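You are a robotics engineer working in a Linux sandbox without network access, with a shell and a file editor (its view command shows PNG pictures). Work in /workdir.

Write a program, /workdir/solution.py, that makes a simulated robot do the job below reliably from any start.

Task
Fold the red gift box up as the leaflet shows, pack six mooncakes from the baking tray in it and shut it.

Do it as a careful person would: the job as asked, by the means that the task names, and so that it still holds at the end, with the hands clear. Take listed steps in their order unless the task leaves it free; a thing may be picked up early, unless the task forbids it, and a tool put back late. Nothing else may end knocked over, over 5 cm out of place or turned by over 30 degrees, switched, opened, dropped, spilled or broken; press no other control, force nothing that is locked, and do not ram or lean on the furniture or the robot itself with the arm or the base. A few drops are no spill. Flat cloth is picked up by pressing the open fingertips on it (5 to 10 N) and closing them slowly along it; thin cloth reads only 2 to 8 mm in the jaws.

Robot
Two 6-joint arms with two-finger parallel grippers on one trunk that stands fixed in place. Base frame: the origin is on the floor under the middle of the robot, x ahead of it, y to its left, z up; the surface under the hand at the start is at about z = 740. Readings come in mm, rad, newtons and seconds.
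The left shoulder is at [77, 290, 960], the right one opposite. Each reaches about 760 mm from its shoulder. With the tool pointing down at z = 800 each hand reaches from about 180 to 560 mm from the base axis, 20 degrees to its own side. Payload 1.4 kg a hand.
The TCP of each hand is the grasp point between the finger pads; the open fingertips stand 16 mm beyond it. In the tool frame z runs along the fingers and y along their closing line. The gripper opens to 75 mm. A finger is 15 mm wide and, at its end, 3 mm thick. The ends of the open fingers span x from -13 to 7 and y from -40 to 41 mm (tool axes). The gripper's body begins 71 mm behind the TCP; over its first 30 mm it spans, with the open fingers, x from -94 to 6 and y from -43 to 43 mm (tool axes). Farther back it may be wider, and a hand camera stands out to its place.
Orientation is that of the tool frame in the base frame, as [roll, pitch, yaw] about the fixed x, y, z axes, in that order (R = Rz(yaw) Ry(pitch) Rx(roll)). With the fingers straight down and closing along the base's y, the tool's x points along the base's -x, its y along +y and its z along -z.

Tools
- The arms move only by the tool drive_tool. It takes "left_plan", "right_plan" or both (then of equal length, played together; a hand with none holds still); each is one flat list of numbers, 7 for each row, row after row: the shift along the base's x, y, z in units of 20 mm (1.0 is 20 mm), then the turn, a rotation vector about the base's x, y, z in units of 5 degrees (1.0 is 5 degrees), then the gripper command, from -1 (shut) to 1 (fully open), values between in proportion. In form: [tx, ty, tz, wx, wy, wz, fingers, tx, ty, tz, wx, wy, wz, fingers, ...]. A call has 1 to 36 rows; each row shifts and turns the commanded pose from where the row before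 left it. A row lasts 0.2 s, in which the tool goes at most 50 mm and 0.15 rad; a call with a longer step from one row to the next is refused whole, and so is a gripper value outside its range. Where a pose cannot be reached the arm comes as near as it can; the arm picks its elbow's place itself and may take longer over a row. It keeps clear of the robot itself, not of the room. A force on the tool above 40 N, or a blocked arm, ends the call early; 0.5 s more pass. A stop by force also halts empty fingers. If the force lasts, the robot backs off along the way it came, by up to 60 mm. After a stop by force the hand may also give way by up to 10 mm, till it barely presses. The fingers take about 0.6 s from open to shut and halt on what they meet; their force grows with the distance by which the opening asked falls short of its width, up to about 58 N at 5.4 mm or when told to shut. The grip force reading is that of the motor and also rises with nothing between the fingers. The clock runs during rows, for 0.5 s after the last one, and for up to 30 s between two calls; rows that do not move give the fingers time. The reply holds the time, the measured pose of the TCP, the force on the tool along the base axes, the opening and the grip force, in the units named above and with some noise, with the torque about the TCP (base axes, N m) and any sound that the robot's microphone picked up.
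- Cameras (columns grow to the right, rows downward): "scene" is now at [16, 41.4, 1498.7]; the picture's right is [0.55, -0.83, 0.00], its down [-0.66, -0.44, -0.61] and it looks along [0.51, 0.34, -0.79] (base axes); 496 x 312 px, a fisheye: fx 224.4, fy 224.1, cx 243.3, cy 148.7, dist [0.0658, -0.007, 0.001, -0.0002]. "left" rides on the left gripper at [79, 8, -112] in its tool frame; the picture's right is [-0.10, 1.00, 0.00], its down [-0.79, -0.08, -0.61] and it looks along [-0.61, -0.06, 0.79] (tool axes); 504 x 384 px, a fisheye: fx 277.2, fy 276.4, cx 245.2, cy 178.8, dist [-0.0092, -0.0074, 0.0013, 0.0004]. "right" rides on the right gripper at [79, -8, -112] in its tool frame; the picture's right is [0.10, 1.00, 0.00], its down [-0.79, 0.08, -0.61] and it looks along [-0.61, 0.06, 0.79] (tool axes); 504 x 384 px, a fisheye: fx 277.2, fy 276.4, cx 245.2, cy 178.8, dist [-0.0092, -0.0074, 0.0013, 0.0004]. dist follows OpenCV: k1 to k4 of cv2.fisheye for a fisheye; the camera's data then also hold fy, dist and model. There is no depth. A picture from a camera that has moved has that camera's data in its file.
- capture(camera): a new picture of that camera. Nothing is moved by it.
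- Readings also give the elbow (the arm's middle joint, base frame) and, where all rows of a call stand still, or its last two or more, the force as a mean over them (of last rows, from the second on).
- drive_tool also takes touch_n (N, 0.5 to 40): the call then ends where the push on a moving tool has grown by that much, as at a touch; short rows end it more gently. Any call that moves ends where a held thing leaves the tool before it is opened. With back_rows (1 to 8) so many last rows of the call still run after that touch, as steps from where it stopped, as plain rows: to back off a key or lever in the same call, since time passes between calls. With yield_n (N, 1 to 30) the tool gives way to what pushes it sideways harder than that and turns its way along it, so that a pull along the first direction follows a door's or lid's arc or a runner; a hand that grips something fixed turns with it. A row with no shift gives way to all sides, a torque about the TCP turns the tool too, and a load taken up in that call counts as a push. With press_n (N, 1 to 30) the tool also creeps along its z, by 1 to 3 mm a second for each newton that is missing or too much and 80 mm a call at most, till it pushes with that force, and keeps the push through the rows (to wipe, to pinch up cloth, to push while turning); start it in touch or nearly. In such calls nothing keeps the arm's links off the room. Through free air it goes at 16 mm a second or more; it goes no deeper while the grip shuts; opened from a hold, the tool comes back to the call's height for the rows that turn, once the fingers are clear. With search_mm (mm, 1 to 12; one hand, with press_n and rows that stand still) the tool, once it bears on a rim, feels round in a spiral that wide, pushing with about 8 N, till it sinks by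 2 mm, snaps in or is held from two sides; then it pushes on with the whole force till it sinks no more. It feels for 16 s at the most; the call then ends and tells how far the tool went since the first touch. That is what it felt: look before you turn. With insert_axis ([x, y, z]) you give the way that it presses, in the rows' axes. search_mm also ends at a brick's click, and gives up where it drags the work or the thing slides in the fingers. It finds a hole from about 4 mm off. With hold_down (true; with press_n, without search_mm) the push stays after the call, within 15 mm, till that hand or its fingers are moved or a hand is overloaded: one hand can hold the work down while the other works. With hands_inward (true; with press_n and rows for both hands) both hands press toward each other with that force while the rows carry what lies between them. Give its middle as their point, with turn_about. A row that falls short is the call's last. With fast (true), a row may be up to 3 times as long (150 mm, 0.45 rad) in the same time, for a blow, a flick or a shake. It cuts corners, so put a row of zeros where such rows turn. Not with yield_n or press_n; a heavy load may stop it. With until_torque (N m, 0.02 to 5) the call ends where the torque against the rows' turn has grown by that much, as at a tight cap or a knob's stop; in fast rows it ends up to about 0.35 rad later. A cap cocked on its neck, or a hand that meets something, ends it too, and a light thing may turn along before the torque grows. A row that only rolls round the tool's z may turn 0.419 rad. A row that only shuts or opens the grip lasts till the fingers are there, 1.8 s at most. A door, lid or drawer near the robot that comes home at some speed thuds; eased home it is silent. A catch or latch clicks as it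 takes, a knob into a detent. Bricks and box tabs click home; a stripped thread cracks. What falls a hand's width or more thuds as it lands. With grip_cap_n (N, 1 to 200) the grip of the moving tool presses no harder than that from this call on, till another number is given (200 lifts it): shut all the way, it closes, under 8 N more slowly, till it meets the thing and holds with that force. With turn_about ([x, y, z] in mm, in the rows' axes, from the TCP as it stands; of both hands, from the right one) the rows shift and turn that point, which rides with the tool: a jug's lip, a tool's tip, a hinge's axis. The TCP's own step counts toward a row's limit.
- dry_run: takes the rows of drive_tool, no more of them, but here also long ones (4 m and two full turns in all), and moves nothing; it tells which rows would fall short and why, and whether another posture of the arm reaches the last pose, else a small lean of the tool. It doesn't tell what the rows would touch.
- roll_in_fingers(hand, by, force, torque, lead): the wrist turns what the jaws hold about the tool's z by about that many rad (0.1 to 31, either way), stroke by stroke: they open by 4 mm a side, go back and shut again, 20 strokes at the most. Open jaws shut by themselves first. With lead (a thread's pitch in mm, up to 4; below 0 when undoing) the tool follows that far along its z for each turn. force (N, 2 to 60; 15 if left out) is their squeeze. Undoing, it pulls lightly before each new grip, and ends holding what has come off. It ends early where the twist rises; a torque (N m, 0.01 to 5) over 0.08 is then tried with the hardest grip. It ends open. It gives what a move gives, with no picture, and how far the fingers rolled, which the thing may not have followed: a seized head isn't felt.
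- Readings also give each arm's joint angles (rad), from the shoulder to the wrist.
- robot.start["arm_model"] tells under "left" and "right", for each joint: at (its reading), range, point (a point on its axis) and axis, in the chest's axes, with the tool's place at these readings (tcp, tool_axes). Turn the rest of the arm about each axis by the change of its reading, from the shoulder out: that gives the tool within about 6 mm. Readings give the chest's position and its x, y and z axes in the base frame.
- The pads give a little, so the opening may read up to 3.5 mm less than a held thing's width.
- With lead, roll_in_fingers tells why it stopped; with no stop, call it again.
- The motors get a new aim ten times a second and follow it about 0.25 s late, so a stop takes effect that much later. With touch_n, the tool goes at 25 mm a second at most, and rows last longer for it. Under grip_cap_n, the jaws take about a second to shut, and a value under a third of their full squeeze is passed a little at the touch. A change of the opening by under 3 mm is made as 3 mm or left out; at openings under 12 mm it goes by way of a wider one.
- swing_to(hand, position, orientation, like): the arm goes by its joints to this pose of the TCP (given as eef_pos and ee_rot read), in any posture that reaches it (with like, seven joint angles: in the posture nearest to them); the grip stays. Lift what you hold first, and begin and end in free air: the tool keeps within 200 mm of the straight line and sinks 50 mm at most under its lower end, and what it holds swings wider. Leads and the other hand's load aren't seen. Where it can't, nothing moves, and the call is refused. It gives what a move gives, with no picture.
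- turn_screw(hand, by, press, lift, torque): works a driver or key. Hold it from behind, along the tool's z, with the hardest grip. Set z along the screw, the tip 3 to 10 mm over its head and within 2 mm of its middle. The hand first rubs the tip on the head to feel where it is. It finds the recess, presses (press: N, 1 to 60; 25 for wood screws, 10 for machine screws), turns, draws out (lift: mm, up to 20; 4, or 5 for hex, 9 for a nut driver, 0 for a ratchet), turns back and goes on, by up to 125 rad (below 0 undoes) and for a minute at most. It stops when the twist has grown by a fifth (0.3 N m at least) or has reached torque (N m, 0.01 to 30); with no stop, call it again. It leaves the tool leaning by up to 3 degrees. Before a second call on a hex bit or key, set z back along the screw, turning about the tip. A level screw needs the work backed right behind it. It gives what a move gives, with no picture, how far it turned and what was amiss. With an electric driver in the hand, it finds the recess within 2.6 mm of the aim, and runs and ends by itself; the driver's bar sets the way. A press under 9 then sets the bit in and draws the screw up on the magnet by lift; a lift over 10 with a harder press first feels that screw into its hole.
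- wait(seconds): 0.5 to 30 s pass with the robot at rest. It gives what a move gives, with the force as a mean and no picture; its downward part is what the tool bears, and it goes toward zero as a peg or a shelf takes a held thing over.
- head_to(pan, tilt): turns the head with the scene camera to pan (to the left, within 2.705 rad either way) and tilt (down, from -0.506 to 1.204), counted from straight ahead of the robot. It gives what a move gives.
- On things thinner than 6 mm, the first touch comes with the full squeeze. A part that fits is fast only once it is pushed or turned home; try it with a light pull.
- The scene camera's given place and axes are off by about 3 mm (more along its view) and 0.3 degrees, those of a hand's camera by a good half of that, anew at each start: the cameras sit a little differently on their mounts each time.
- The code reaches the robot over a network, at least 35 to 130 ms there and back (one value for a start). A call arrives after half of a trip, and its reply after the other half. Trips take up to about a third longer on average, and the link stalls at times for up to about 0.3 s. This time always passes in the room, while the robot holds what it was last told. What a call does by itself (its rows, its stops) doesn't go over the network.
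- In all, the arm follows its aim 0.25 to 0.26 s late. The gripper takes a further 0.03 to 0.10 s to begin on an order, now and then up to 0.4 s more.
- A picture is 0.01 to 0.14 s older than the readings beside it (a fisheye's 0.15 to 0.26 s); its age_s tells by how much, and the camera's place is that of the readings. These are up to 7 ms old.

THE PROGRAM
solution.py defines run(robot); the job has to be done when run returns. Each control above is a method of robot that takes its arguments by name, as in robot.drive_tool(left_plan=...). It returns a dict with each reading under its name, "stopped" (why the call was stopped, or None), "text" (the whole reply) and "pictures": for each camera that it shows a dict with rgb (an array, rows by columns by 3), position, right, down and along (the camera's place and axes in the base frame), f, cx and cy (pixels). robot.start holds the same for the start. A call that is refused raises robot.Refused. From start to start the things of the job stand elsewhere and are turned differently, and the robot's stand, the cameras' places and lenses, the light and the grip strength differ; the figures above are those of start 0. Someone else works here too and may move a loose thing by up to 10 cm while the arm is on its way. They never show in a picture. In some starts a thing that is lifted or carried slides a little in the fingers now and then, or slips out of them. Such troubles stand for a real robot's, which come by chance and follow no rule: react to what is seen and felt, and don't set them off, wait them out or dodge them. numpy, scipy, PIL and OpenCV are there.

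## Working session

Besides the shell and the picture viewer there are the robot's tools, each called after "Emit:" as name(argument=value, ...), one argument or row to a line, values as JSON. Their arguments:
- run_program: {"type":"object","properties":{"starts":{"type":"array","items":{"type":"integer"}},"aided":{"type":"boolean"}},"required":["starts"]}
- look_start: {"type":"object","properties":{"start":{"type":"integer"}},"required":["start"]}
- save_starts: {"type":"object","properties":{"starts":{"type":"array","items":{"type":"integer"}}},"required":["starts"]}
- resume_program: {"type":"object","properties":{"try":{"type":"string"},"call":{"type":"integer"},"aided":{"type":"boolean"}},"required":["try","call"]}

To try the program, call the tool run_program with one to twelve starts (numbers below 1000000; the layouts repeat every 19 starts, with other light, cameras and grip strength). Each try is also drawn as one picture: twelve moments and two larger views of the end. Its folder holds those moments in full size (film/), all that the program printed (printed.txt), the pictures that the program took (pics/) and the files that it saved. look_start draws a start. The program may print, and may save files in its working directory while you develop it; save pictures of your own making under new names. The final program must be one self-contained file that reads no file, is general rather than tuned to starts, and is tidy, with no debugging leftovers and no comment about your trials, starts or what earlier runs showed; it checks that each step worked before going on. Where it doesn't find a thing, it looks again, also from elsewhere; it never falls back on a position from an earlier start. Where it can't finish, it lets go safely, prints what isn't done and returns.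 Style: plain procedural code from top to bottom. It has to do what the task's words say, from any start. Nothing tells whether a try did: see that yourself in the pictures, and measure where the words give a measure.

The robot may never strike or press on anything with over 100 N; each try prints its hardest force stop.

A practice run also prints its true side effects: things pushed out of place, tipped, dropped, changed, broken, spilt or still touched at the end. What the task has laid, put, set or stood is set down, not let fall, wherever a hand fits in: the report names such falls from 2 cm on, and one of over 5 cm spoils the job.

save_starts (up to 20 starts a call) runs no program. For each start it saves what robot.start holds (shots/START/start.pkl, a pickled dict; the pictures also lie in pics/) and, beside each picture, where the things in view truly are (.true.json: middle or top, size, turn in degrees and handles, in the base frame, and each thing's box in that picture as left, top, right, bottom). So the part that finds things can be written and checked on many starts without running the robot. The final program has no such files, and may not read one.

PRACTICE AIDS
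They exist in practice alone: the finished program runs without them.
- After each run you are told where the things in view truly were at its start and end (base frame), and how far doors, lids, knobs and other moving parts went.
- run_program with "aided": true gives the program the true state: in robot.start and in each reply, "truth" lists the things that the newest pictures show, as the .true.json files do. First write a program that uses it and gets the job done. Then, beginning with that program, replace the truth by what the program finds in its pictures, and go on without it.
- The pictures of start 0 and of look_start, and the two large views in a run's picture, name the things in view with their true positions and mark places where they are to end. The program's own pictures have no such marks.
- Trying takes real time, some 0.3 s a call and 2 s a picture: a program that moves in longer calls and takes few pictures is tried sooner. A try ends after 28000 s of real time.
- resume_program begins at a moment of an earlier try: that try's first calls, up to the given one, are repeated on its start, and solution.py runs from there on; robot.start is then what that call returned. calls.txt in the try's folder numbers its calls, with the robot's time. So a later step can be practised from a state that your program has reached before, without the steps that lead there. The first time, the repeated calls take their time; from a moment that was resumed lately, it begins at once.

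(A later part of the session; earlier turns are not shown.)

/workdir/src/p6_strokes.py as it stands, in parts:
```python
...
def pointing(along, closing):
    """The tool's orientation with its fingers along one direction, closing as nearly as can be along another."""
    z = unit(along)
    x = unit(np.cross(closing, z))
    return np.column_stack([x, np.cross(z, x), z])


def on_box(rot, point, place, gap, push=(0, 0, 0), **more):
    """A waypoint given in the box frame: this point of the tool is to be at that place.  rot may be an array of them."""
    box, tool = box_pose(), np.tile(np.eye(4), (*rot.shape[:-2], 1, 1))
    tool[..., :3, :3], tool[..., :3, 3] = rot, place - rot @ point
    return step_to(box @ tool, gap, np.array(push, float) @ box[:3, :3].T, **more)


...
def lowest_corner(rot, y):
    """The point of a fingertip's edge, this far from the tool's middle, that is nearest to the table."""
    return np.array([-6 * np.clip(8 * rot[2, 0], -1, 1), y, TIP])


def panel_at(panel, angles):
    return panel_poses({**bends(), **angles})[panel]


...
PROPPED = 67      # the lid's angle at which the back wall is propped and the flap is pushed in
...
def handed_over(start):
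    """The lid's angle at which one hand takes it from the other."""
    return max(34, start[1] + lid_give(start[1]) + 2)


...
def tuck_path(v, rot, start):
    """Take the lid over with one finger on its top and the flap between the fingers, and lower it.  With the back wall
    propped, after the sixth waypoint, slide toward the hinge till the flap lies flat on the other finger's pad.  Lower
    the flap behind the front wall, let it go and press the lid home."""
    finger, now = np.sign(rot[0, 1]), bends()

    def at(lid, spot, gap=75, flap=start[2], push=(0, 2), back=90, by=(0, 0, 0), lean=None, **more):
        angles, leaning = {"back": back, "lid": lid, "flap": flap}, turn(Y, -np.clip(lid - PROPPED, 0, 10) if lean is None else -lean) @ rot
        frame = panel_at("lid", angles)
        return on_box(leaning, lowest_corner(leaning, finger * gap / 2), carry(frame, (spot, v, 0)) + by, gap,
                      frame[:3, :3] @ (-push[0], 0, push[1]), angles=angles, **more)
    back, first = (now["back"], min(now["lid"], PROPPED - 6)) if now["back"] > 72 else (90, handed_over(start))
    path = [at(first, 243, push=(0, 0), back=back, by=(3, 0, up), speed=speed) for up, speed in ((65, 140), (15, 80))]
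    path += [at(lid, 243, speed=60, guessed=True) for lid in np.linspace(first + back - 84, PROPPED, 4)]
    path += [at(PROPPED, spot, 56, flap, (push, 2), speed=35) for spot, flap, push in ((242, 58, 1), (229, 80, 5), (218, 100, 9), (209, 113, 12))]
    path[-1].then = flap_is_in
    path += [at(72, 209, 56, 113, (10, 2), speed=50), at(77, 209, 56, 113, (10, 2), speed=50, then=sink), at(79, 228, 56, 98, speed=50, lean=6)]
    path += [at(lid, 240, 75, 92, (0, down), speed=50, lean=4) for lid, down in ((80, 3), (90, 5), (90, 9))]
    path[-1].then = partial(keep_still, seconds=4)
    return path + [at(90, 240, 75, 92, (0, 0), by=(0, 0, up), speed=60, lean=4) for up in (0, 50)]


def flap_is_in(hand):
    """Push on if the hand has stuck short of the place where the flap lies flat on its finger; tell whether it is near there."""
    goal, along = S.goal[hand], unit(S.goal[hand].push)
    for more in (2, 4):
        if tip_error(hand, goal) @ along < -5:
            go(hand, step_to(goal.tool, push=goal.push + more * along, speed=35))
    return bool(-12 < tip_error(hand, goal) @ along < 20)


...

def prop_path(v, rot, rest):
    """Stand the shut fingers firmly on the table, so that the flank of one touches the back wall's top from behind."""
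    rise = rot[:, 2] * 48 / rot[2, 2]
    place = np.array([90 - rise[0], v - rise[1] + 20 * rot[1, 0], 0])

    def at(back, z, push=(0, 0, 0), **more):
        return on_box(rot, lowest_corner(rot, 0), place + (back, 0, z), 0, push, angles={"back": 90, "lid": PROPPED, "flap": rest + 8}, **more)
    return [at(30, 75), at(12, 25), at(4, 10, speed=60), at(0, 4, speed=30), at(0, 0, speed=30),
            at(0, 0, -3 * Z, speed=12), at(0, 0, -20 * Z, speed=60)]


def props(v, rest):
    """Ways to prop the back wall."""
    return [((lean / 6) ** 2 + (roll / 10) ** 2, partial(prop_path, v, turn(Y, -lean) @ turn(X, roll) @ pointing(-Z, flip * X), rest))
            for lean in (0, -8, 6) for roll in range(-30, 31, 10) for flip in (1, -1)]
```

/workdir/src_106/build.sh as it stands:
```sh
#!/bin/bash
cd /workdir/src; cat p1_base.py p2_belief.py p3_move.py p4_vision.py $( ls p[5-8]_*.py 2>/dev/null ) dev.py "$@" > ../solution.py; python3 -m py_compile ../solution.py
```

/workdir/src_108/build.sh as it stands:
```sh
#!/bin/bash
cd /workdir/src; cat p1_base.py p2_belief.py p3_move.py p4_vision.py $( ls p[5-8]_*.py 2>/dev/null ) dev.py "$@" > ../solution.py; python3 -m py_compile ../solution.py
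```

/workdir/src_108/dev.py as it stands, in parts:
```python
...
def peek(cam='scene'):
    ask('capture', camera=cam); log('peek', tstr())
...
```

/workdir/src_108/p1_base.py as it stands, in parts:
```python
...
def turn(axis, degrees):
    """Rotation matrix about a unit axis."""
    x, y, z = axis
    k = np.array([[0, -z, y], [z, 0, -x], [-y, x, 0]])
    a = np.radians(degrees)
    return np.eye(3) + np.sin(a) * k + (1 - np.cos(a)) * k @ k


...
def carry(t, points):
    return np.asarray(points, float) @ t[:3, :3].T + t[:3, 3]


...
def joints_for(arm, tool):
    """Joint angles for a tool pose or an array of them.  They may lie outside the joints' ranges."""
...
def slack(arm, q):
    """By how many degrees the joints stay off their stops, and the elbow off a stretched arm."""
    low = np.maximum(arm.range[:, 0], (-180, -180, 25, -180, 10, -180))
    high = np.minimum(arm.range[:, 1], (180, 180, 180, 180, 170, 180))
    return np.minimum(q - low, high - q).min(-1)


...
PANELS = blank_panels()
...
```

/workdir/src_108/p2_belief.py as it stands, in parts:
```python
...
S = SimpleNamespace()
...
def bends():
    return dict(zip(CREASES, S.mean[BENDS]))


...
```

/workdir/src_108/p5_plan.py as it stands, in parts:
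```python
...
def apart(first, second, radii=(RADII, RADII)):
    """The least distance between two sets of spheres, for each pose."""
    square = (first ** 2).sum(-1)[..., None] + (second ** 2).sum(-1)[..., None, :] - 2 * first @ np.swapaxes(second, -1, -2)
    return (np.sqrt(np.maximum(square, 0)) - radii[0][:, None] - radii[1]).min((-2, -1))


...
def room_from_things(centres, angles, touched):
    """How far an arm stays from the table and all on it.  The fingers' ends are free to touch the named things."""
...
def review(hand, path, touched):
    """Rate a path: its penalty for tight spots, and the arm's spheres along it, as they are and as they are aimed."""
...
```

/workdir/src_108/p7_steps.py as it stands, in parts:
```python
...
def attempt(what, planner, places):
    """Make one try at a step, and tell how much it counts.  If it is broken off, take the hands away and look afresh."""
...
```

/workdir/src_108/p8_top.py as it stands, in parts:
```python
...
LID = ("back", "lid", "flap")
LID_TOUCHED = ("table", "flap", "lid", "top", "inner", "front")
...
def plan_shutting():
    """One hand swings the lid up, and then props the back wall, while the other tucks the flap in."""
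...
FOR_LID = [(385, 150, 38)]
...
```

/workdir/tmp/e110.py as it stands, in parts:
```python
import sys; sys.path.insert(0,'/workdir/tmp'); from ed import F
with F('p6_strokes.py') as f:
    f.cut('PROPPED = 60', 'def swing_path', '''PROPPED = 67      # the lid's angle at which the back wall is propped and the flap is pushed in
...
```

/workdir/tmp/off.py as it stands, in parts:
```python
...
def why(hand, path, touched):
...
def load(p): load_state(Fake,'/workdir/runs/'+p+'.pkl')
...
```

```bash
cd /workdir; export OMP_NUM_THREADS=1; cat > tmp/o8.py <<'E'
exec(open('/workdir/tmp/off.py').read())
for p in ('106_start62/state_628','106_start56/state_641'):
    load(p); S.setbacks=0
    start = [bends()[name] for name in LID]
    for pitch in range(-40, 41, 10):
      for flip in (1,-1):
        t=tuck_path(0, turn(X, pitch) @ pointing(-Z, flip * X), start)
        q=joints_for(S.arm['right'],np.array([p.tool for p in t]))
        print(pitch,flip,why('right',t,LID_TOUCHED), slack(S.arm['right'],q).round().astype(int), q[1].round())
E
python3 tmp/o8.py | cut -c1-200; python3 - <<'E'
import pickle
s=pickle.load(open('/workdir/shots/3/start.pkl','rb'))
import numpy as np
print([np.degrees(j['range']).round() for j in s['arm_model']['right']['joints']] if 'joints' in s['arm_model']['right'] else s['arm_model']['right'].keys())
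E
```

```text
-40 1 ('J3-', np.float64(-62.68192208535113)) [-58 -49 -41 -37 -33 -29 -30 -31 -34 -37 -27 -17 -19 -19 -11 -11 -11 -23] [ 63.  90. -24. 135. 125. 124.]
-40 -1 ('J3-', np.float64(-71.59573444112559)) [-67 -60 -53 -46 -41 -36 -40 -45 -49 -52 -45 -38 -35 -29 -28 -28 -28 -30] [ 68. 102. -35. 138. 123. -49.]
-30 1 ('J3-', np.float64(-54.64021114370637)) [-50 -40 -31 -26 -22 -18 -20 -21 -24 -27 -16  -3  -3  -4  -4  -4  -4  -4] [ 60.  84. -15. 125. 117. 118.]
-30 -1 ('J3-', np.float64(-65.11294321027086)) [-60 -52 -44 -38 -32 -27 -31 -36 -39 -42 -34 -26 -24 -19 -17 -17 -17 -20] [ 67.  95. -27. 129. 115. -55.]
-20 1 ('J3-', np.float64(-46.905951189637086)) [-42 -32 -23 -17  -7   2  -2 -12 -16 -18   4   3   3   2   2   2   2   2] [ 57.  79.  -7. 116. 109. 113.]
-20 -1 ('J3-', np.float64(-58.50992510078609)) [-54 -45 -36 -30 -24 -19 -23 -27 -30 -33 -24 -15 -14   3   8   8   8  -4] [ 64.  89. -20. 121. 107. -59.]
-10 1 ('J3-', np.float64(-39.56599226014055)) [-35 -25 -16  -2   7   8   8   7   3  -7   9   8   8   7   7   7   7   7] [ 53.  74.   0. 108. 100. 108.]
-10 -1 ('J3-', np.float64(-51.8590407318772)) [-47 -38 -29 -22 -16  -3 -14 -19 -22 -25 -15  16  16  18  22  22  22  12] [ 62.  84. -13. 114.  99. -63.]
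0 1 ('J3-', np.float64(-33.33861251121314)) [-28 -19  -2   9  12  11  12  12  12  11  12  12  11  11  11  11  11  11] [ 50.  72.   6. 102.  90. 105.]
0 -1 ('J3-', np.float64(-46.32385108136759)) [-41 -32 -23 -16   2  11   6 -12 -16 -19   9  29  26  27  30  30  30  21] [ 59.  79.  -7. 108.  90. -66.]
10 1 ('J3-', np.float64(-27.648174247632607)) [-23 -13   8  15  14  14  14  15  15  15  15  15  14  14  14  14  14  14] [ 48.  70.  12.  97.  80. 103.]
10 -1 ('J3-', np.float64(-40.90267215055539)) [-36 -26 -17   2  13  19  16  13   3 -12  23  37  33  34  38  38  38  28] [ 57.  75.  -1. 102.  81. -68.]
20 1 ('J3-', np.float64(-21.823650461866226)) [-17   4  16  18  17  17  17  18  18  18  18  18  17  17  17  17  17  17] [ 44.  61.  33.  84.  70. 100.]
20 -1 ('J3-', np.float64(-34.5076180184967)) [-30 -20  -3  14  21  26  24  22  19  13  32  44  40  40  44  44  44  35] [ 53.  72.   5.  97.  71. -71.]
30 1 ('J3-', np.float64(-16.626314620024907)) [-12  12  21  20  20  20  20  20  21  21  21  21  20  20  20  20  20  20] [41. 57. 43. 76. 60. 97.]
30 -1 ('J3-', np.float64(-28.362447847038027)) [-23 -14  14  21  27  32  30  28  26  24  38  46  46  46  47  47  47  41] [ 50.  69.  11.  92.  61. -73.]
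40 1 ('J4+', np.float64(-0.1921282258395678)) [ 5 17 23 23 23 23 23 23 23 23 23 23 23 23 23 23 23 23] [39. 57. 50. 71. 50. 95.]
40 -1 ('J3-', np.float64(-22.57738890542754)) [-18   7  20  27  32  37  35  33  32  30  42  43  42  42  42  42  42  42] [ 47.  59.  32.  79.  51. -75.]
-40 1 ('J4+', np.float64(-43.660036333013736)) [-39 -29 -23  -9  -2   1   1  -2  -4  -8   2   0   0  -1  -1  -1  -1  -1] [ 65.  74.   4. 117. 127. 115.]
-40 -1 ('J4+', np.float64(-43.74628000257718)) [-39 -30 -25 -21 -10  -3  -8 -16 -17 -20 -12   8   7   9  12  12  12   5] [ 72.  85.  -3. 118. 125. -57.]
-30 1 ('J4+', np.float64(-36.62088883000135)) [-32 -22  -7   1   7   8   8   8   7   5   8   8   7   7   7   7   7   7] [ 62.  70.   9. 110. 119. 108.]
-30 -1 ('J4+', np.float64(-37.72037723372533)) [-33 -24 -18  -6   2   7   4   1  -4 -13   9  21  18  19  23  23  23  15] [ 70.  79.   3. 112. 117. -63.]
-20 1 ('J4+', np.float64(-31.00938434875205)) [-26 -13   2   9  14  13  14  14  14  13  14  14  13  13  13  13  13  13] [ 58.  64.  19. 101. 110. 103.]
-20 -1 ('J4+', np.float64(-32.75891352233916)) [-28 -18  -6   3  10  15  12  10   8   5  19  30  27  27  31  31  31  22] [ 67.  74.   7. 106. 109. -67.]
-10 1 ('J4+', np.float64(-26.511768419366803)) [-22  -2   8  14  19  18  19  19  19  18  19  19  18  18  18  18  18  18] [ 55.  55.  36.  90. 100.  99.]
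-10 -1 ('J4+', np.float64(-28.643938053665252)) [-24 -14   3  10  16  20  18  17  15  13  26  37  33  33  37  37  37  28] [ 64.  70.  11. 102. 100. -71.]
0 1 ('J4+', np.float64(-23.0011270995969)) [-18   3  12  18  22  22  22  22  22  22  22  22  22  22  22  22  22  22] [51. 52. 43. 85. 90. 95.]
0 -1 ('J4+', np.float64(-25.49653076844818)) [-20  -6   8  14  20  25  23  21  20  18  31  42  38  37  41  41  41  32] [ 62.  62.  24.  94.  90. -74.]
10 1 ('J4+', np.float64(-16.506860046469825)) [-12   7  16  21  25  25  25  25  25  25  25  25  25  25  25  25  25  25] [48. 51. 48. 81. 80. 93.]
10 -1 ('J4+', np.float64(-23.025308685084497)) [-18   1  12  18  23  28  26  25  23  22  34  42  41  41  43  43  43  35] [ 59.  56.  34.  87.  80. -77.]
20 1 ('J4+', np.float64(-10.031703275498472)) [-5 10 18 23 28 29 29 29 28 27 29 29 29 29 29 29 29 29] [45. 51. 51. 78. 70. 89.]
20 -1 ('J4+', np.float64(-20.94092941890777)) [-16   5  15  20  25  30  28  27  26  25  37  38  38  39  39  39  39  38] [ 55.  52.  41.  83.  70. -81.]
30 1 ('J4+', np.float64(-6.978642941382006)) [-2 11 19 24 28 33 31 30 28 27 33 33 33 33 34 34 34 34] [42. 52. 53. 77. 60. 85.]
30 -1 ('J4+', np.float64(-19.604174841891506)) [-15   7  16  22  27  31  30  29  27  26  34  34  34  35  35  35  35  35] [ 51.  50.  46.  81.  60. -84.]
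40 1 ('J4+', np.float64(-5.784643018271808)) [-1 11 18 23 28 32 30 29 27 26 36 37 38 38 38 38 38 38] [39. 54. 54. 77. 50. 81.]
40 -1 ('J4+', np.float64(-13.758056643229054)) [-9  8 17 22 27 30 30 29 27 26 30 30 30 30 30 30 30 30] [ 47.  50.  49.  80.  50. -88.]
dict_keys(['at', 'range', 'point', 'axis', 'slides', 'tcp', 'tool_axes'])
```

```bash
cd /workdir/src; cat > ../tmp/e111.py <<'E'
import sys; sys.path.insert(0,'/workdir/tmp'); from ed import F
with F('p6_strokes.py') as f:
    f.cut('    finger, now = np.sign(rot[0, 1]), bends()', 'def flap_is_in', '''    finger, now = np.sign(rot[0, 1]), bends()

    def at(lid, spot, lean, gap=75, flap=start[2], push=(0, 2), back=90, off=0, up=0, **more):
        angles, leaning = {"back": back, "lid": lid, "flap": flap}, turn(Y, -lean) @ rot
        frame = panel_at("lid", angles)
        return on_box(leaning, lowest_corner(leaning, finger * gap / 2) + up * Z, carry(frame, (spot, v, -off)), gap,
                      frame[:3, :3] @ (-push[0], 0, push[1]), angles=angles, **more)
    back, first = (now["back"], min(now["lid"], PROPPED - 6)) if now["back"] > 72 else (90, handed_over(start))
    path = [at(first, 243, 28, push=(0, 0), back=back, off=13, up=up, speed=speed) for up, speed in ((70, 140), (0, 70))]
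    path += [at(lid, 243, lean, speed=60, guessed=True) for lid, lean in zip(np.linspace(first + back - 84, PROPPED, 4), (26, 18, 9, 0))]
    path += [at(PROPPED, spot, 0, 56, flap, (push, 2), speed=35) for spot, flap, push in ((242, 58, 1), (229, 80, 5), (218, 100, 9), (209, 113, 12))]
    path[-1].then = flap_is_in
    path += [at(72, 209, 5, 56, 113, (10, 2), speed=50), at(77, 209, 10, 56, 113, (10, 2), speed=50, then=sink), at(79, 228, 6, 56, 98, speed=50)]
    path += [at(lid, 240, 4, 75, 92, (0, down), speed=50) for lid, down in ((80, 3), (90, 5), (90, 9))]
    path[-1].then = partial(keep_still, seconds=4)
    return path + [at(90, 240, 4, 75, 92, (0, 0), up=up, speed=60) for up in (0, 50)]


''')
E
python3 ../tmp/e111.py && ./build.sh; cd ..; export OMP_NUM_THREADS=1; python3 tmp/o7.py
```

```text
left 1.0 0.0 ('ok plateaim@15', np.float64(18.5848964976611))
left 0.25 0.0 ('ok flap/body@1', np.float64(22.965942997954308))
left 0.0 0.0 ('ok flap/body@1', np.float64(21.750011985809067))
right 0.0 3.4 ('ok flap/body@1', np.float64(21.750011985809067))
left 0.25 13.7 ('ok flap/body@1', np.float64(8.027229404200131))
right 0.25 9.3 ('ok flap/body@1', np.float64(8.027229404200131))
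right 1.0 0.7 ('ok flap/body@1', np.float64(21.265818177220872))
right 2.25 0.0 ('ok flap/body@1', np.float64(16.79224532737546))
right 4.0 6.4 ('ok flap/body@1', np.float64(9.738772500645641))Traceback (most recent call last):
  File "/workdir/tmp/o7.py", line 12, in <module>
    print(cost,hand,prop.args[1].round(2), why(other(hand),prop(),("table", *PANELS)), review(other(hand),prop(),("table", *PANELS)).penalty)
                    ^^^^^^^^^
AttributeError: 'NoneType' object has no attribute 'args'
```

```bash
cd /workdir; export OMP_NUM_THREADS=1; cat > tmp/o8.py <<'E'
exec(open('/workdir/tmp/off.py').read())
for p in ('106_start62/state_628',):
    load(p); S.setbacks=0
    start = [bends()[name] for name in LID]
    T=("table", *PANELS)
    for pitch,flip in ((0,-1),(10,-1),(20,1),(30,1),(20,-1),(30,-1),(0,1)):
        t=tuck_path(0, turn(X, pitch) @ pointing(-Z, flip * X), start)
        w=review('right',t[5:],LID_TOUCHED)
        if not w: continue
        out=[]
        for c,pr in props(0,start[2]):
            r=review('left',pr(),T)
            if r:
                pressing=[s[-1:] for s in r.spheres]
                out.append(([round(apart(a,b).min()) for a,b in zip(w.spheres,pressing)], int(np.argmin(apart(w.spheres[1],pressing[1]))), round(c+r.penalty), round(min(room_from_things(pressing[0], p.angles, T)[0] for p in t[5:]),1), pr.args[1][:,2].round(1), pr.args[1][1,0].round()))
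        print(pitch,flip,len(out),*sorted(out,key=lambda o:-min(o[0]))[:3],sep='\n   ')
E
python3 tmp/o8.py | cut -c1-200
```

```text
20
   1
   12
   ([35, 5], 4, 20, np.float64(4.5), array([-0.1, -0.3, -0.9]), np.float64(1.0))
   ([35, 2], 3, 26, np.float64(4.1), array([-0.1, -0.5, -0.9]), np.float64(1.0))
   ([-1, -2], 4, 22, np.float64(3.6), array([-0.1,  0.2, -1. ]), np.float64(1.0))
30
   1
   12
   ([24, 13], 3, 24, np.float64(4.1), array([ 0. , -0.5, -0.9]), np.float64(1.0))
   ([24, 4], 3, 19, np.float64(4.1), array([ 0. , -0.3, -0.9]), np.float64(1.0))
   ([15, 4], 4, 22, np.float64(3.6), array([-0.1,  0.2, -1. ]), np.float64(1.0))
20
   -1
   12
   ([-10, -21], 4, 26, np.float64(4.1), array([-0.1, -0.5, -0.9]), np.float64(1.0))
   ([-24, -20], 4, 20, np.float64(4.5), array([-0.1, -0.3, -0.9]), np.float64(1.0))
   ([-34, -37], 4, 19, np.float64(4.1), array([ 0. , -0.3, -0.9]), np.float64(1.0))
30
   -1
   12
   ([17, -7], 4, 26, np.float64(4.1), array([-0.1, -0.5, -0.9]), np.float64(1.0))
   ([1, -9], 4, 20, np.float64(4.5), array([-0.1, -0.3, -0.9]), np.float64(1.0))
   ([13, -15], 4, 24, np.float64(4.1), array([ 0. , -0.5, -0.9]), np.float64(1.0))
0
   1
   12
   ([-4, -3], 4, 20, np.float64(4.5), array([-0.1, -0.3, -0.9]), np.float64(1.0))
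   ([11, -11], 4, 26, np.float64(4.1), array([-0.1, -0.5, -0.9]), np.float64(1.0))
   ([-16, -14], 4, 19, np.float64(4.1), array([ 0. , -0.3, -0.9]), np.float64(1.0))
```

```bash
cd /workdir; export OMP_NUM_THREADS=1; sed -i 's/load(p); S.setbacks=0/load(p); S.setbacks=0; print(S.refusals); S.refusals=0/; /if r: print(h,c/d' tmp/o7.py; python3 tmp/o7.py
```

```text
0Traceback (most recent call last):
  File "/workdir/tmp/o7.py", line 11, in <module>
    print(cost,hand,prop.args[1].round(2), why(other(hand),prop(),("table", *PANELS)), review(other(hand),prop(),("table", *PANELS)).penalty)
                    ^^^^^^^^^
AttributeError: 'NoneType' object has no attribute 'args'
```

```bash
cd /workdir/src; cat > ../tmp/e112.py <<'E'
import sys; sys.path.insert(0,'/workdir/tmp'); from ed import F
with F('p6_strokes.py') as f:
    f.cut('def prop_path', None, '''def prop_path(v, rot, rest):
    """Stand the shut fingers firmly on the table, so that the flank of one touches the back wall's top from behind.
    An upright flank bears with its whole width, a slanted one with its straight edge."""
    rise = rot[:, 2] * 48 / rot[2, 2]
    place = np.array([94 - rise[0], v - rise[1] + 20 * rot[1, 0] * (rot[2, 0] > -0.1), 0])

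    def at(back, z, push=(0, 0, 0), **more):
        return on_box(rot, lowest_corner(rot, 0), place + (back, 0, z), 0, push, angles={"back": 90, "lid": PROPPED, "flap": rest + 8}, **more)
    return [at(30, 75), at(12, 25), at(4, 10, speed=60), at(0, 4, speed=30), at(0, 0, speed=30),
            at(0, 0, -3 * Z, speed=12), at(0, 0, -22 * Z, speed=60)]


def props(v, rest):
    """Ways to prop the back wall."""
    return [((lean / 8) ** 2 + (roll / 15) ** 2, partial(prop_path, v, turn(Y, lean) @ turn(X, -flip * roll) @ pointing(-Z, flip * X), rest))
            for lean in (0, 7, 14) for roll in (0, 10, 20, 30) for flip in (1, -1)]
''')
E
python3 ../tmp/e112.py && ./build.sh; cd ..; export OMP_NUM_THREADS=1; cat > tmp/o8.py <<'E'
exec(open('/workdir/tmp/off.py').read())
for p in ('106_start62/state_628','106_start56/state_641'):
    load(p); S.setbacks=0
    start = [bends()[name] for name in LID]
    T=("table", *PANELS)
    for pitch in (0,10,20,30,40):
      for flip in (1,-1):
        t=tuck_path(0, turn(X, pitch) @ pointing(-Z, flip * X), start)
        w=review('right',t[5:],LID_TOUCHED)
        if not w: print(pitch,flip,why('right',t[5:],LID_TOUCHED)); continue
        out=[]
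        for c,pr in props(0,start[2]):
            r=review('left',pr(),T)
            if r:
                pressing=[s[-1:] for s in r.spheres]
                out.append(([round(apart(a,b).min()) for a,b in zip(w.spheres,pressing)], round(c+r.penalty), round(min(room_from_things(pressing[0], p.angles, T)[0] for p in t[5:])), pr.args[1][:,2].round(1), round(pr.args[1][1,0])))
        r=why('right',t,LID_TOUCHED)
        print(pitch,flip,r[0],round(r[1]),round(w.penalty),len(out),*sorted(out,key=lambda o:-min(o[0]))[:2])
    print(plan_shutting().cost)
E
python3 tmp/o8.py | cut -c1-200
```

```text
0 1 ok flap/body@1 22 3 12 ([11, 1], 20, 6, array([-0.2, -0.5, -0.8]), 1) ([-1, -7], 13, 9, array([-0.2, -0.3, -0.9]), 1)
0 -1 ('J3-', np.float64(-23.514375342985527))
10 1 ok flap/body@1 8 0 12 ([3, 2], 12, 9, array([-0.2,  0. , -1. ]), 1) ([29, 2], 20, 6, array([-0.2, -0.5, -0.8]), 1)
10 -1 ('J3-', np.float64(-17.45603341793602))
20 1 flap/body@1 -3 0 12 ([46, 13], 20, 6, array([-0.2, -0.5, -0.8]), 1) ([23, 10], 12, 9, array([-0.2,  0. , -1. ]), 1)
20 -1 ok flap/body@1 21 1 12 ([-13, -9], 20, 6, array([-0.2, -0.5, -0.8]), 1) ([-21, -21], 18, 5, array([-0.1, -0.5, -0.9]), 1)
30 1 flap/body@2 -12 10 12 ([42, 17], 12, 9, array([-0.2,  0. , -1. ]), 1) ([42, 13], 11, 9, array([-0.2, -0.2, -1. ]), 1)
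30 -1 ok flap/body@1 17 0 12 ([14, 0], 20, 6, array([-0.2, -0.5, -0.8]), 1) ([0, -3], 13, 9, array([-0.2, -0.3, -0.9]), 1)
40 1 ('lid/body@6', np.float64(-0.9551721716775212))
40 -1 ok flap/body@1 10 0 12 ([39, 14], 20, 6, array([-0.2, -0.5, -0.8]), 1) ([9, 7], 12, 9, array([-0.2,  0. , -1. ]), 1)
20.67756668197722
0 1 ok plateaim@15 12 3 12 ([23, 11], 20, 6, array([-0.2, -0.5, -0.8]), 1) ([16, -2], 19, 5, array([-0.1, -0.5, -0.9]), 1)
0 -1 ('plateaim@10', np.float64(-7.712487199334305))
10 1 ok flap/body@1 18 0 12 ([44, 13], 20, 6, array([-0.2, -0.5, -0.8]), 1) ([11, 4], 11, 9, array([-0.2,  0. , -1. ]), 1)
10 -1 ('plateaim@10', np.float64(-0.19167036687133532))
20 1 ok flap/body@1 6 0 12 ([27, 10], 11, 9, array([-0.2,  0. , -1. ]), 1) ([37, 9], 19, 5, array([-0.1, -0.5, -0.9]), 1)
20 -1 ok plateaim@15 15 0 12 ([5, -5], 20, 6, array([-0.2, -0.5, -0.8]), 1) ([-6, -15], 13, 9, array([-0.2, -0.3, -0.9]), 1)
30 1 flap/body@1 -2 10 12 ([43, 20], 11, 9, array([-0.2,  0. , -1. ]), 1) ([42, 16], 11, 9, array([-0.2, -0.2, -1. ]), 1)
30 -1 ok flap/cam@1 24 0 12 ([27, 6], 20, 6, array([-0.2, -0.5, -0.8]), 1) ([2, -4], 11, 9, array([-0.2, -0.2, -1. ]), 1)
40 1 ('lid/body@4', np.float64(-0.8727644002679575))
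40 -1 ok flap/body@1 20 0 12 ([47, 14], 20, 6, array([-0.2, -0.5, -0.8]), 1) ([40, 11], 19, 5, array([-0.1, -0.5, -0.9]), 1)
15.73504712326623
```

```bash
cd /workdir; cat > tmp/exp.py <<'E'
attempt("shutting the lid", plan_shutting, FOR_LID); peek()
E
```

```text
(no output)
```

Emit:
resume_program(
  try="106_start62",
  call=628,
  aided=true,
)

```text
start 62: the program ran to its end; ended at 1479 s after 52 calls; force stops 0; side effects: none; picture: runs/109_start62/film.png
truly, at the start (base frame, mm): red gift box middle [460.0, 163.0, 741.0], turned -63.0 degrees; mooncake middle [364.0, -188.0, 756.0], turned 105.0 degrees; red gift box inside top [461.0, 164.0, 743.0], turned -63.0 degrees; mooncake middle [366.0, -109.0, 756.0], turned 88.0 degrees; mooncake middle [526.0, -113.0, 756.0], turned 156.0 degrees; mooncake middle [446.0, -111.0, 756.0], turned 122.0 degrees; mooncake middle [444.0, -191.0, 756.0], turned 139.0 degrees; mooncake middle [524.0, -193.0, 756.0], turned 173.0 degrees; red gift box inner wall middle [320.0, 93.0, 741.0], turned to -0.0 degrees (shut 90.0, open 0.0); red gift box wall top middle [344.0, 106.0, 741.0], turned to -0.0 degrees (shut 90.0, open 0.0); red gift box front wall middle [369.0, 118.0, 741.0], turned to -0.0 degrees (shut 90.0, open 0.0); red gift box right front ear middle [425.0, 5.0, 741.0], turned to -0.0 degrees (shut 90.0, open 0.0); baking tray middle [445.0, -151.0, 746.0], turned -92.0 degrees; red gift box left front ear middle [312.0, 230.0, 741.0], turned to -0.0 degrees (shut 90.0, open 0.0); red gift box right side middle [516.0, 51.0, 741.0], turned to 0.0 degrees (shut 90.0, open 0.0); red gift box left side middle [403.0, 276.0, 741.0], turned to 0.0 degrees (shut 90.0,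 open 0.0)
truly, at the end (base frame, mm): red gift box middle [375.0, 145.0, 741.0], turned -54.0 degrees; mooncake middle [319.0, 171.0, 755.0], turned -125.0 degrees; red gift box inside top [376.0, 146.0, 743.0], turned -54.0 degrees; mooncake middle [365.0, 207.0, 755.0], turned 171.0 degrees; mooncake middle [388.0, 87.0, 755.0], turned 77.0 degrees; mooncake middle [401.0, 166.0, 755.0], turned 136.0 degrees; mooncake middle [438.0, 122.0, 755.0], turned 163.0 degrees; mooncake middle [355.0, 130.0, 755.0], turned -11.0 degrees; red gift box left lid wing middle [377.0, 263.0, 849.0], turned to 100.2 degrees (shut 90.0, open 0.0); red gift box lid flap middle [425.0, 182.0, 935.0], turned to 25.1 degrees (shut 90.0, open 0.0); red gift box left side middle [315.0, 226.0, 766.0], turned to 91.0 degrees (shut 90.0, open 0.0); red gift box left back ear middle [391.0, 248.0, 765.0], turned to 88.0 degrees (shut 90.0, open 0.0); red gift box lid middle [448.0, 199.0, 850.0], turned to 51.0 degrees (shut 90.0, open 0.0); baking tray middle [445.0, -151.0, 746.0], turned -92.0 degrees; red gift box back wall middle [449.0, 199.0, 761.0], turned to 51.8 degrees (shut 90.0, open 0.0); red gift box wall top middle [315.0, 101.0, 791.0], turned to 81.4 degrees (shut 90.0, open 0.0)
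truly, parts that move: red gift box inner wall turns from 90 (shut) to 0 (open) degrees: -0 at the start, -0 to 97.7 on the way, 97.7 at the end; red gift box wall top turns from 90 (shut) to 0 (open) degrees: -0 at the start, -0 to 81.4 on the way, 81.4 at the end; red gift box front wall turns from 90 (shut) to 0 (open) degrees: -0 at the start, -0 to 89.5 on the way, 89.5 at the end; red gift box right front ear turns from 90 (shut) to 0 (open) degrees: -0 at the start, -0 to 89.6 on the way, 89.6 at the end; red gift box left front ear turns from 90 (shut) to 0 (open) degrees: -0 at the start, -0 to 89.6 on the way, 89.6 at the end; red gift box right side turns from 90 (shut) to 0 (open) degrees: 0 at the start, 0 to 89.1 on the way, 89.1 at the end; red gift box left side turns from 90 (shut) to 0 (open) degrees: 0 at the start, 0 to 91 on the way, 91 at the end; red gift box left lid wing turns from 90 (shut) to 0 (open) degrees: 100.4 at the start, 100.2 to 100.4 on the way, 100.2 at the end
```

```bash
cd /workdir; python3 tmp/sw2.py 109_start62 0 900
```

```text
===== shutting the lid; look [ 2.7 -2.4 -0.7]; 632l(275,202)e(2,1,1) 34/0/39; 633l(274,168)e(2,1,3) 34/0/39; 634l(274,133)e(1,-1,2) 34/0/39; 635l(259,124)e(0,1,-6) 33/0/39; 636l(218,163)e(-3,-2,-2) 45/0/41; 637l(181,191)e(2,2,0) 55/2/41; 638l(136,208)e(1,-1,-1) 67/4/41; 639l(89,216)e(0,0,-1) 79/5/41; 640l(43,211)e(0,1,-2) 90/7/41; 641l(9,201)e(5,2,0) -/20/41; 642l(-27,180)e(4,1,0) -/35/41; look [ 3.9 -0.8  0. ]; 646r(-16,141)e(-1,-4,2) -/36/41; 647r(-40,118)e(-4,-4,-8) -/45/39; 650r(-57,111)e(-3,-5,-2) -/55/39 BOX(-2,-1,0); 651r(-65,106)e(-3,-4,-1) -/61/39; 652r(-68,104)e(-1,0,3) -/65/39; look [ 4.4 -3.2 -0.2]; 656l(116,77)e(3,0,-1) 90/65/39; 657l(95,28)e(0,0,1) 90/65/39; 658l(88,14)e(1,0,1) 90/65/39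; 659l(84,7)e(1,0,0) 90/65/39; 660l(84,4)e(1,1,1) 90/65/39; 661l(84,4)e(1,1,1) 90/65/39; 662l(84,7)e(1,1,4) 90/65/39; 663r(-60,99)e(-2,-3,-2) 90/68/39; 664r(-34,89)e(12,-10,-7) 90/77/40; 665r(-37,75)e(-1,-12,-17) 90/82/40; 666r(-39,63)e(-12,-13,-25) 90/86/40; 667r(-40,64)e(-9,-13,-15) 90/86/32; 668r(-39,66)e(-7,-8,-4) 90/87/29; 669r(-58,62)e(-6,-6,-10) 90/85/32; 670r(-82,62)e(-8,-6,-12) 90/86/32; 671r(-82,58)e(-6,-6,4) 90/88/14; 672r(-81,58)e(-5,-6,5) 90/88/12; 674r(-76,59)e(-1,-2,6) 90/87/25; 675r(-78,92)e(0,0,0) 90/72/25; look [ 2.1 -2.4  0.1]flap=59/25; 
FINISHED
```

Emit:
resume_program(
  try="106_start56",
  call=641,
  aided=true,
)

```text
start 56: the program ran to its end; ended at 1504 s after 52 calls; force stops 0; side effects: none; picture: runs/110_start56/film.png
truly, at the start (base frame, mm): red gift box middle [373.0, 197.0, 741.0], turned -74.0 degrees; mooncake middle [477.0, -68.0, 756.0], turned 163.0 degrees; red gift box inside top [374.0, 197.0, 743.0], turned -74.0 degrees; mooncake middle [397.0, -75.0, 756.0], turned 129.0 degrees; mooncake middle [404.0, -155.0, 756.0], turned 146.0 degrees; mooncake middle [317.0, -82.0, 756.0], turned 95.0 degrees; mooncake middle [324.0, -162.0, 756.0], turned 112.0 degrees; mooncake middle [484.0, -148.0, 756.0], turned -180.0 degrees; baking tray middle [400.0, -115.0, 746.0], turned -85.0 degrees; red gift box right front ear middle [308.0, 48.0, 741.0], turned to -0.0 degrees (shut 90.0, open 0.0); red gift box wall top middle [248.0, 162.0, 741.0], turned to -0.0 degrees (shut 90.0, open 0.0); red gift box inner wall middle [222.0, 154.0, 741.0], turned to -0.0 degrees (shut 90.0, open 0.0); red gift box front wall middle [275.0, 169.0, 741.0], turned to -0.0 degrees (shut 90.0, open 0.0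); red gift box right side middle [407.0, 75.0, 741.0], turned to 0.0 degrees (shut 90.0, open 0.0); red gift box left front ear middle [240.0, 290.0, 741.0], turned to -0.0 degrees (shut 90.0, open 0.0); red gift box left side middle [338.0, 318.0, 741.0], turned to 0.0 degrees (shut 90.0, open 0.0)
truly, at the end (base frame, mm): red gift box middle [337.0, 112.0, 741.0], turned -45.0 degrees; red gift box inside top [338.0, 113.0, 743.0], turned -45.0 degrees; red gift box left back ear middle [336.0, 216.0, 766.0], turned to 90.2 degrees (shut 90.0, open 0.0); red gift box left lid wing middle [274.0, 181.0, 769.0], turned to 100.5 degrees (shut 90.0, open 0.0); red gift box left side middle [265.0, 183.0, 766.0], turned to 89.6 degrees (shut 90.0, open 0.0); baking tray middle [400.0, -115.0, 746.0], turned -85.0 degrees; red gift box back wall middle [392.0, 167.0, 766.0], turned to 88.3 degrees (shut 90.0, open 0.0); red gift box lid middle [342.0, 116.0, 787.0], turned to 94.3 degrees (shut 90.0, open 0.0); red gift box left front ear middle [234.0, 111.0, 766.0], turned to 89.6 degrees (shut 90.0, open 0.0); red gift box wall top middle [285.0, 60.0, 791.0], turned to 84.7 degrees (shut 90.0, open 0.0); yellow t-shirt middle [616.0, -312.0, 752.0], its own corners (two of the hem, then the upper outer ends) [[491.0, -241.0, 742.0], [504.0, -238.0, 752.0], [592.0, -322.0, 756.0], [597.0, -338.0, 745.0]], the middle of its top edge [518.0, -383.0, 749.0], 25% lying open; red gift box lid flap middle [291.0, 65.0, 764.0], turned to 85.5 degrees (shut 90.0, open 0.0); red gift box front wall middle [283.0, 57.0, 766.0], turned to 89.4 degrees (shut 90.0, open 0.0); red gift box right lid wing middle [408.0, 48.0, 768.0], turned to 96.0 degrees (shut 90.0, open 0.0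); red gift box right side middle [409.0, 40.0, 766.0], turned to 89.6 degrees (shut 90.0, open 0.0)
truly, parts that move: red gift box right front ear turns from 90 (shut) to 0 (open) degrees: -0 at the start, -0 to 89.6 on the way, 89.6 at the end; red gift box wall top turns from 90 (shut) to 0 (open) degrees: -0 at the start, -0 to 84.7 on the way, 84.7 at the end; red gift box inner wall turns from 90 (shut) to 0 (open) degrees: -0 at the start, -0 to 94.4 on the way, 94.4 at the end; red gift box front wall turns from 90 (shut) to 0 (open) degrees: -0 at the start, -0 to 89.4 on the way, 89.4 at the end; red gift box right side turns from 90 (shut) to 0 (open) degrees: 0 at the start, 0 to 89.6 on the way, 89.6 at the end; red gift box left front ear turns from 90 (shut) to 0 (open) degrees: -0 at the start, -0 to 89.6 on the way, 89.6 at the end; red gift box left side turns from 90 (shut) to 0 (open) degrees: 0 at the start, 0 to 89.6 on the way, 89.6 at the end; red gift box left lid wing turns from 90 (shut) to 0 (open) degrees: 100.5 at the start, 100.5 to 100.5 on the way, 100.5 at the end
```

```bash
cd /workdir; python3 tmp/sw2.py 110_start56 0 900
```

```text
===== shutting the lid; look [1.9 4.4 0.9]; 645l(271,189)e(1,2,-1) 30/0/51; 646l(271,155)e(1,0,0) 30/0/51; 647l(270,117)e(0,1,-2) 30/0/51; 648l(255,112)e(-1,2,-8) 30/0/51; 649l(224,154)e(0,1,-3) 42/1/51; 650l(183,183)e(0,2,-4) 54/3/51; 651l(136,202)e(-1,3,-4) 66/5/51; 652l(90,209)e(1,3,-3) 76/7/53; 653l(44,207)e(2,3,-2) 88/8/53; 654l(5,194)e(2,3,-2) -/21/53; 655l(-30,172)e(2,3,-2) -/37/53; look [2.9 3.5 1.1]; 659r(-21,137)e(-4,2,0) -/37/53; 660r(-43,118)e(-6,1,-5) -/46/51;  BOX(-1,-2,0); 663r(-57,108)e(-2,1,-1) -/56/51; 664r(-65,104)e(-3,2,0) -/62/51; 665r(-71,100)e(-4,2,1) -/67/51; look [2.  3.1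 0.7]; 669l(113,74)e(1,1,-1) 90/67/51; 670l(94,24)e(0,2,-1) 90/67/51; 671l(87,9)e(1,3,-1) 90/67/51; 672l(83,3)e(1,2,-1) 90/67/51; 673l(83,1)e(1,2,1) 90/67/51; 674l(83,1)e(1,2,1) 90/67/51; 675l(84,2)e(2,3,2) 90/67/51; 676r(-62,97)e(-4,1,-3) 90/70/51; 677r(-42,90)e(4,0,-4) 90/70/67; 678r(-30,84)e(5,-1,-6) 90/71/101; 679r(-28,83)e(-1,0,-3) 90/71/110; 680r(-31,73)e(-1,0,-5) 90/76/110; 681r(-32,63)e(0,0,-5) 90/81/110; 682r(-49,69)e(3,0,-1) 90/80/96; 683r(-75,66)e(-1,1,-6) 88/85/92 BOX(-3,-2,0); 684r(-76,46)e(-1,0,-6) 89/94/86; 685r(-76,46)e(-1,0,-6) 89/94/86; 687r(-78,48)e(-3,3,-4) 88/94/86; 688r(-83,98)e(-4,6,0) 88/94/86; look [6.4 1.  0.6]; 
FINISHED
```

```bash
cd /workdir/src; sed -n '60,144p' p2_belief.py; grep -n '^def ' p4_vision.py; sed -n '/^def recognise/,/^def search_box/p' p4_vision.py; ls ../runs/109_start62/v*
```

```text
    for name, value in changes.items():
        index = SHAPE.index(name)
        S.cov[index, :] = S.cov[:, index] = 0
        S.mean[index], S.cov[index, index] = value, (spread / 2 if name == "yaw" else spread) ** 2


def shape_with(changes):
    """The box's pose and creases as believed, but for these changes."""
    return np.array([changes.get(name, value) for name, value in zip(SHAPE, S.mean)])


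DOUBLE_WALL = {"top": 90, "inner": 89, "left front ear": 90, "right front ear": 90}


def locked(name):
    """Whether a crease is held fast inside the double wall."""
    return S.clicks >= 2 and name in DOUBLE_WALL


def doubt(name, by):
    """Grow less sure of one entry of the belief, up to a limit."""
    index = SHAPE.index(name)
    if locked(name):
        expect({name: DOUBLE_WALL[name]}, 1)
    else:
        S.cov[index, index] += np.clip(64 - S.cov[index, index], 0, by ** 2)


def box_may_have_moved(by):
    for name, spread in (("x", by), ("y", by), ("yaw", by / 2.5)):
        doubt(name, spread)


def ask(control, **options):
    """Call one of the robot's controls, and listen for the clicks of the box's tabs."""
    try:
        reply = getattr(S.robot, control)(**options)
    except S.robot.Refused as refusal:
        raise Interrupted(f"the robot refuses: {refusal}")
    S.clicks += str(reply.get("heard")).count("click")
    S.calls += 1; S.last = reply if 'truth' in reply else S.last  #D
    if reply.get("heard"): log('HEARD', S.calls, reply["heard"])  #D
    return reply


def act(control, **options):
    """Make the robot move or wait, and note its readings.  The remainder of an arm's error fades as the arm moves."""
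    before = {h: read_joints(h) for h in HANDS}
    S.now = ask(control, **options)
    for h in HANDS:
        moved = read_joints(h) - before[h]
        S.sense[h] = np.clip(S.sense[h] + moved / 0.3, -1, 1)
        keep = np.exp(-np.linalg.norm(moved) / 40)
        rest = np.arange(110)[ARMS[h]][REST]
        S.mean[rest] *= keep
        S.cov[rest, :] *= keep
        S.cov[:, rest] *= keep
        S.cov[rest, rest] += (1 - keep ** 2) * ARM_SPREAD[REST] ** 2


def learn(error, spread):
    """Update the belief by one measurement: error() tells how far the belief is off it."""
    mean, now = S.mean, error()
    slope = np.zeros(len(mean))
    for i, step in enumerate(0.05 * np.eye(len(mean))):
        S.mean = mean + step
        slope[i] = (error() - now) / 0.05
    gain = S.cov @ slope / (slope @ S.cov @ slope + spread ** 2)
    S.mean, S.cov = mean - gain * now, S.cov - np.outer(gain, slope @ S.cov)


def fingertips(hand):
    """The true corners of both fingers' ends."""
    half = S.now[hand + "_finger_gap"] / 2
    return carry(tool_pose(hand), [(x, s * y, TIP) for x in (-6, 6) for s in (1, -1) for y in (half, half + 2)])


def tip_in_box(hand):
    """Where the middle between the fingers' ends is, in the box frame."""
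    return carry(inverse(box_pose()) @ tool_pose(hand), TIP * Z)


def rests_on(hand, level):
    """Learn from a hand whose lowest fingertip bears on something this high above the table."""
    learn(lambda: fingertips(hand)[:, 2].min() - TABLE - level, 0.8)
4:def project(view, points):
13:def camera_pose(view, mean):
22:def fill_hull(mask, view, corners):
31:def robot_mask(view):
49:def take_picture(name):
64:def with_colours(view):
77:def edge_samples():
95:def placed_panels(box, angles):
100:def box_silhouette(view, panels):
112:def at_pixels(image, pixels, order=0, outside=0):
116:def on_panels(places, local):
121:def in_sight(view, panels, points):
130:def bordered(panels, points):
137:def edge_points(view, panels, card=None):
162:def find_lines(view, pixels, normals, reach):
174:def find_edges(view, pixels, normals, reach):
191:def fit_box(view):
229:def accept(fit):
235:def finger_rims(gap):
247:def fit_fingers(view):
269:def search_box(view):
289:def misfit(view, shape):
301:def suppose(view, belief, changes):
313:def sightings(fit, panels):
318:def rim_points(panels):
322:def other_angles(view, fit):
333:def to_be_seen(changes):
342:def recognise(view):
374:def look(name):
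385:def cake_scores(view, orange, feet):
396:def find_cakes(view):
414:def leaflet_place(across, up):
426:def find_leaflet(views):
447:def note_leaflet(foot):
452:def note_tray(cakes):
459:def note_cakes(cakes):
def recognise(view):
    """Find the box in a picture and learn from it, though it may have been moved, have sprung open or be in another of
    the guessed states.  Returns the share of its edges that was found."""
    S.view, view.subject, prior = view, S.mean[:3], SimpleNamespace(mean=S.mean, cov=S.cov)
    guesses = S.guesses + FRONT_SPRUNG * int(S.clicks < 2 and ("inner" in S.worked or bends()["top"] > 20))
    best, changes = suppose(view, prior, {}), {}
    for _ in range(5):
        if not best.fit or best.agreement > 0.985:
            break
        S.mean, view.pose = best.mean, camera_pose(view, best.mean)
        options = [guess for guess in guesses if guess and not guess.keys() & changes.keys()]
        options += [search_box(view)] if view.name == "scene" and best.agreement < 0.8 and "x" not in changes else []
        options += other_angles(view, best.fit) if best.agreement > 0.45 else []
        trials = [(suppose(view, prior, {**changes, **option}), option) for option in options]
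        trial, option = min(trials, key=lambda pair: pair[0].misfit, default=(best, {}))
        if option: log('   alt', round(best.misfit), round(best.agreement, 2), '->', round(trial.misfit), round(trial.agreement, 2), {k: round(v) for k, v in option.items()})  #D
        if trial.misfit > best.misfit - 150:
            break
        best, changes = trial, {**changes, **option}
    S.mean, S.cov = prior.mean, prior.cov
    if best.agreement > 0.65:
        S.mean, S.cov = best.mean, best.cov
        to_be_seen(changes)
        for name in S.unseen:
            found = sightings(best.fit, with_children(name))
            S.unseen[name] -= (2 * found.sum() - len(found)) / (4 if view.name == "scene" else 1)
        S.unseen = {name: min(count, 8) for name, count in S.unseen.items() if count > 0}
    view.pose = camera_pose(view, S.mean)
    trace("seen", best.fit, view)  #D
    return best.agreement if best.fit else 0.8


def look(name):
    view = take_picture(name)
    if name != "scene" and S.now[name + "_finger_gap"] > 70:
        fit_fingers(view)
    return recognise(view)


CAKES, CAKE_WIDTH, CAKE_HEIGHT = 6, 49.0, 25.0
AROUND = np.array([turn(Z, a)[0] for a in range(0, 360, 15)])


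def cake_scores(view, orange, feet):
    """How well the orange pixels show the outline of a cake that stands on each of these points."""
    ring = feet[:, None] + 24 * AROUND
    far = ((ring - view.pose[:3, 3]) * AROUND).sum(-1) > 0
    inner, outer, top = (at_pixels(orange, project(view, feet[:, None] + radius * AROUND + height * Z), 1, np.nan)
                         for radius, height in ((19, CAKE_HEIGHT * far[..., None]), (28, CAKE_HEIGHT * far[..., None]), (12, CAKE_HEIGHT)))
    edge = inner * (1 - outer)
    seen = np.isfinite(edge).sum(1)
    return np.where(seen > 14, np.nansum(edge, 1) / (seen + 1) * np.nan_to_num(top, nan=0.8).mean(1) ** 2, 0)


def find_cakes(view):
    """The points on which mooncakes stand."""
    r, g, b = np.moveaxis(view.smooth, 2, 0)
    hue = (g - b) / (r - b + 1e-3)
    warm = (r - b > 0.4 * r + 4) & (hue > 0.24)
    yellow = cv2.blur((warm & (hue > 0.63)).astype(np.float32), (7, 7)) > 0.5
    orange = np.where(view.hidden, np.nan, warm).astype(np.float32)
    feet = np.mgrid[130:800:5, -450:550:5, TABLE + 3.5:TABLE + 4].reshape(3, -1).T
    feet = feet[at_pixels(orange * ~yellow, project(view, feet + CAKE_HEIGHT * Z)) == 1]
    scores, cakes = cake_scores(view, orange, feet), []
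    while len(feet) and scores.max() > 0.4:
        near = feet[scores.argmax()] + np.mgrid[-7:8, -7:8, 0:1].reshape(3, -1).T
        weights = cake_scores(view, orange, near)
        cakes.append(np.average(near, 0, np.maximum(weights - 0.85 * weights.max(), 0)))
        scores[np.linalg.norm(feet - cakes[-1], axis=1) < 42] = 0
    return cakes


def leaflet_place(across, up):
    """A point of the leaflet, which leans back on its foot, in the frame of that foot."""
    return np.array([across, 0.45 * up - 96, 0.89 * up])


DRAWINGS = [(w, h) for w in (-150, -50, 50, 150) for h in (142, 230)] + [(-102, 48), (102, 48)]
INKED = [leaflet_place(w + a, h + b) for w, h in DRAWINGS for a, b in ((-20, -6), (20, 6), (0, 14), (0, -14))]
PLAIN = ([leaflet_place(w, h) for w in range(-200, 201, 50) for h in (98, 186, 280)]
         + [leaflet_place(w, h) for w in range(-200, 201, 100) for h in (120, 165, 210, 255)]
         + [leaflet_place(w, h) for w in (-185, -20, 20, 185) for h in (25, 65)])


def find_leaflet(views):
    """The pose of the leaflet's foot, found by its ten red drawings, or None."""
    inks = []
    for view in views:
        red = (view.smooth[..., 0] - view.smooth[..., 1]) / (view.smooth[..., 0] + 8)
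        box = cv2.dilate(box_silhouette(view, placed_panels(S.mean[BOX], S.mean[BENDS]))[::2, ::2], np.ones((15, 15), np.uint8))
        inks.append(np.where(view.hidden | (box > 0), np.nan, np.clip((red - np.median(red) - 0.08) / 0.1, 0, 1)))

    def best_of(places, yaw):
        score = 0
        for view, ink in zip(views, inks):
            inked, plain = (at_pixels(ink, project(view, points @ turn(Z, yaw).T + places[:, None]), outside=np.nan) for points in (INKED, PLAIN))
            score = score + np.nansum(2 * inked - 1, 1) - np.nansum(plain, 1)
        return score.max(), yaw, tuple(places[score.argmax()])
    anywhere, around = np.mgrid[100:900:14, 300:900:14, TABLE:TABLE + 1].reshape(3, -1).T, np.mgrid[-15:16:3, -15:16:3, 0:1].reshape(3, -1).T
    rough = sorted(best_of(anywhere, yaw) for yaw in range(-120, -15, 6))[-4:]
    score, yaw, place = max(best_of(place + around, yaw + more) for _, yaw, place in rough for more in (-3, -1, 1, 3))
    log('leaflet', round(score, 2), np.array(place[:2]), yaw)  #D
    return pose(turn(Z, yaw), place) if score > 10 else None


def note_leaflet(foot):
    board = foot @ pose(turn(X, -27), leaflet_place(0, 150)) @ pose(place=10 * Y)
    S.things["leaflet"], S.things["leaflet's foot"] = block(board, (440, 40, 320)), block(foot, (440, 210, 8))


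def note_tray(cakes):
    """The tray lies under the two rows of cakes."""
    middle = np.mean(cakes, 0)
    along = np.linalg.svd(np.subtract(cakes, middle))[2][0]
    S.things["tray"] = block(pose(np.column_stack([along, np.cross(Z, along), Z]), middle + 2.5 * Z), (270, 190, 12))


def note_cakes(cakes):
    """Keep the cakes that are not packed, given by name and foot, among the things on the table."""
    S.things = {name: thing for name, thing in S.things.items() if name not in S.cakes}
    S.cakes = dict(cakes)
    S.things.update({name: cake_block(foot, CAKE_WIDTH) for name, foot in S.cakes.items()})
../runs/109_start62/v630_left.jpg
../runs/109_start62/v644_right.jpg
../runs/109_start62/v654_left.jpg
../runs/109_start62/v679_scene.jpg
```

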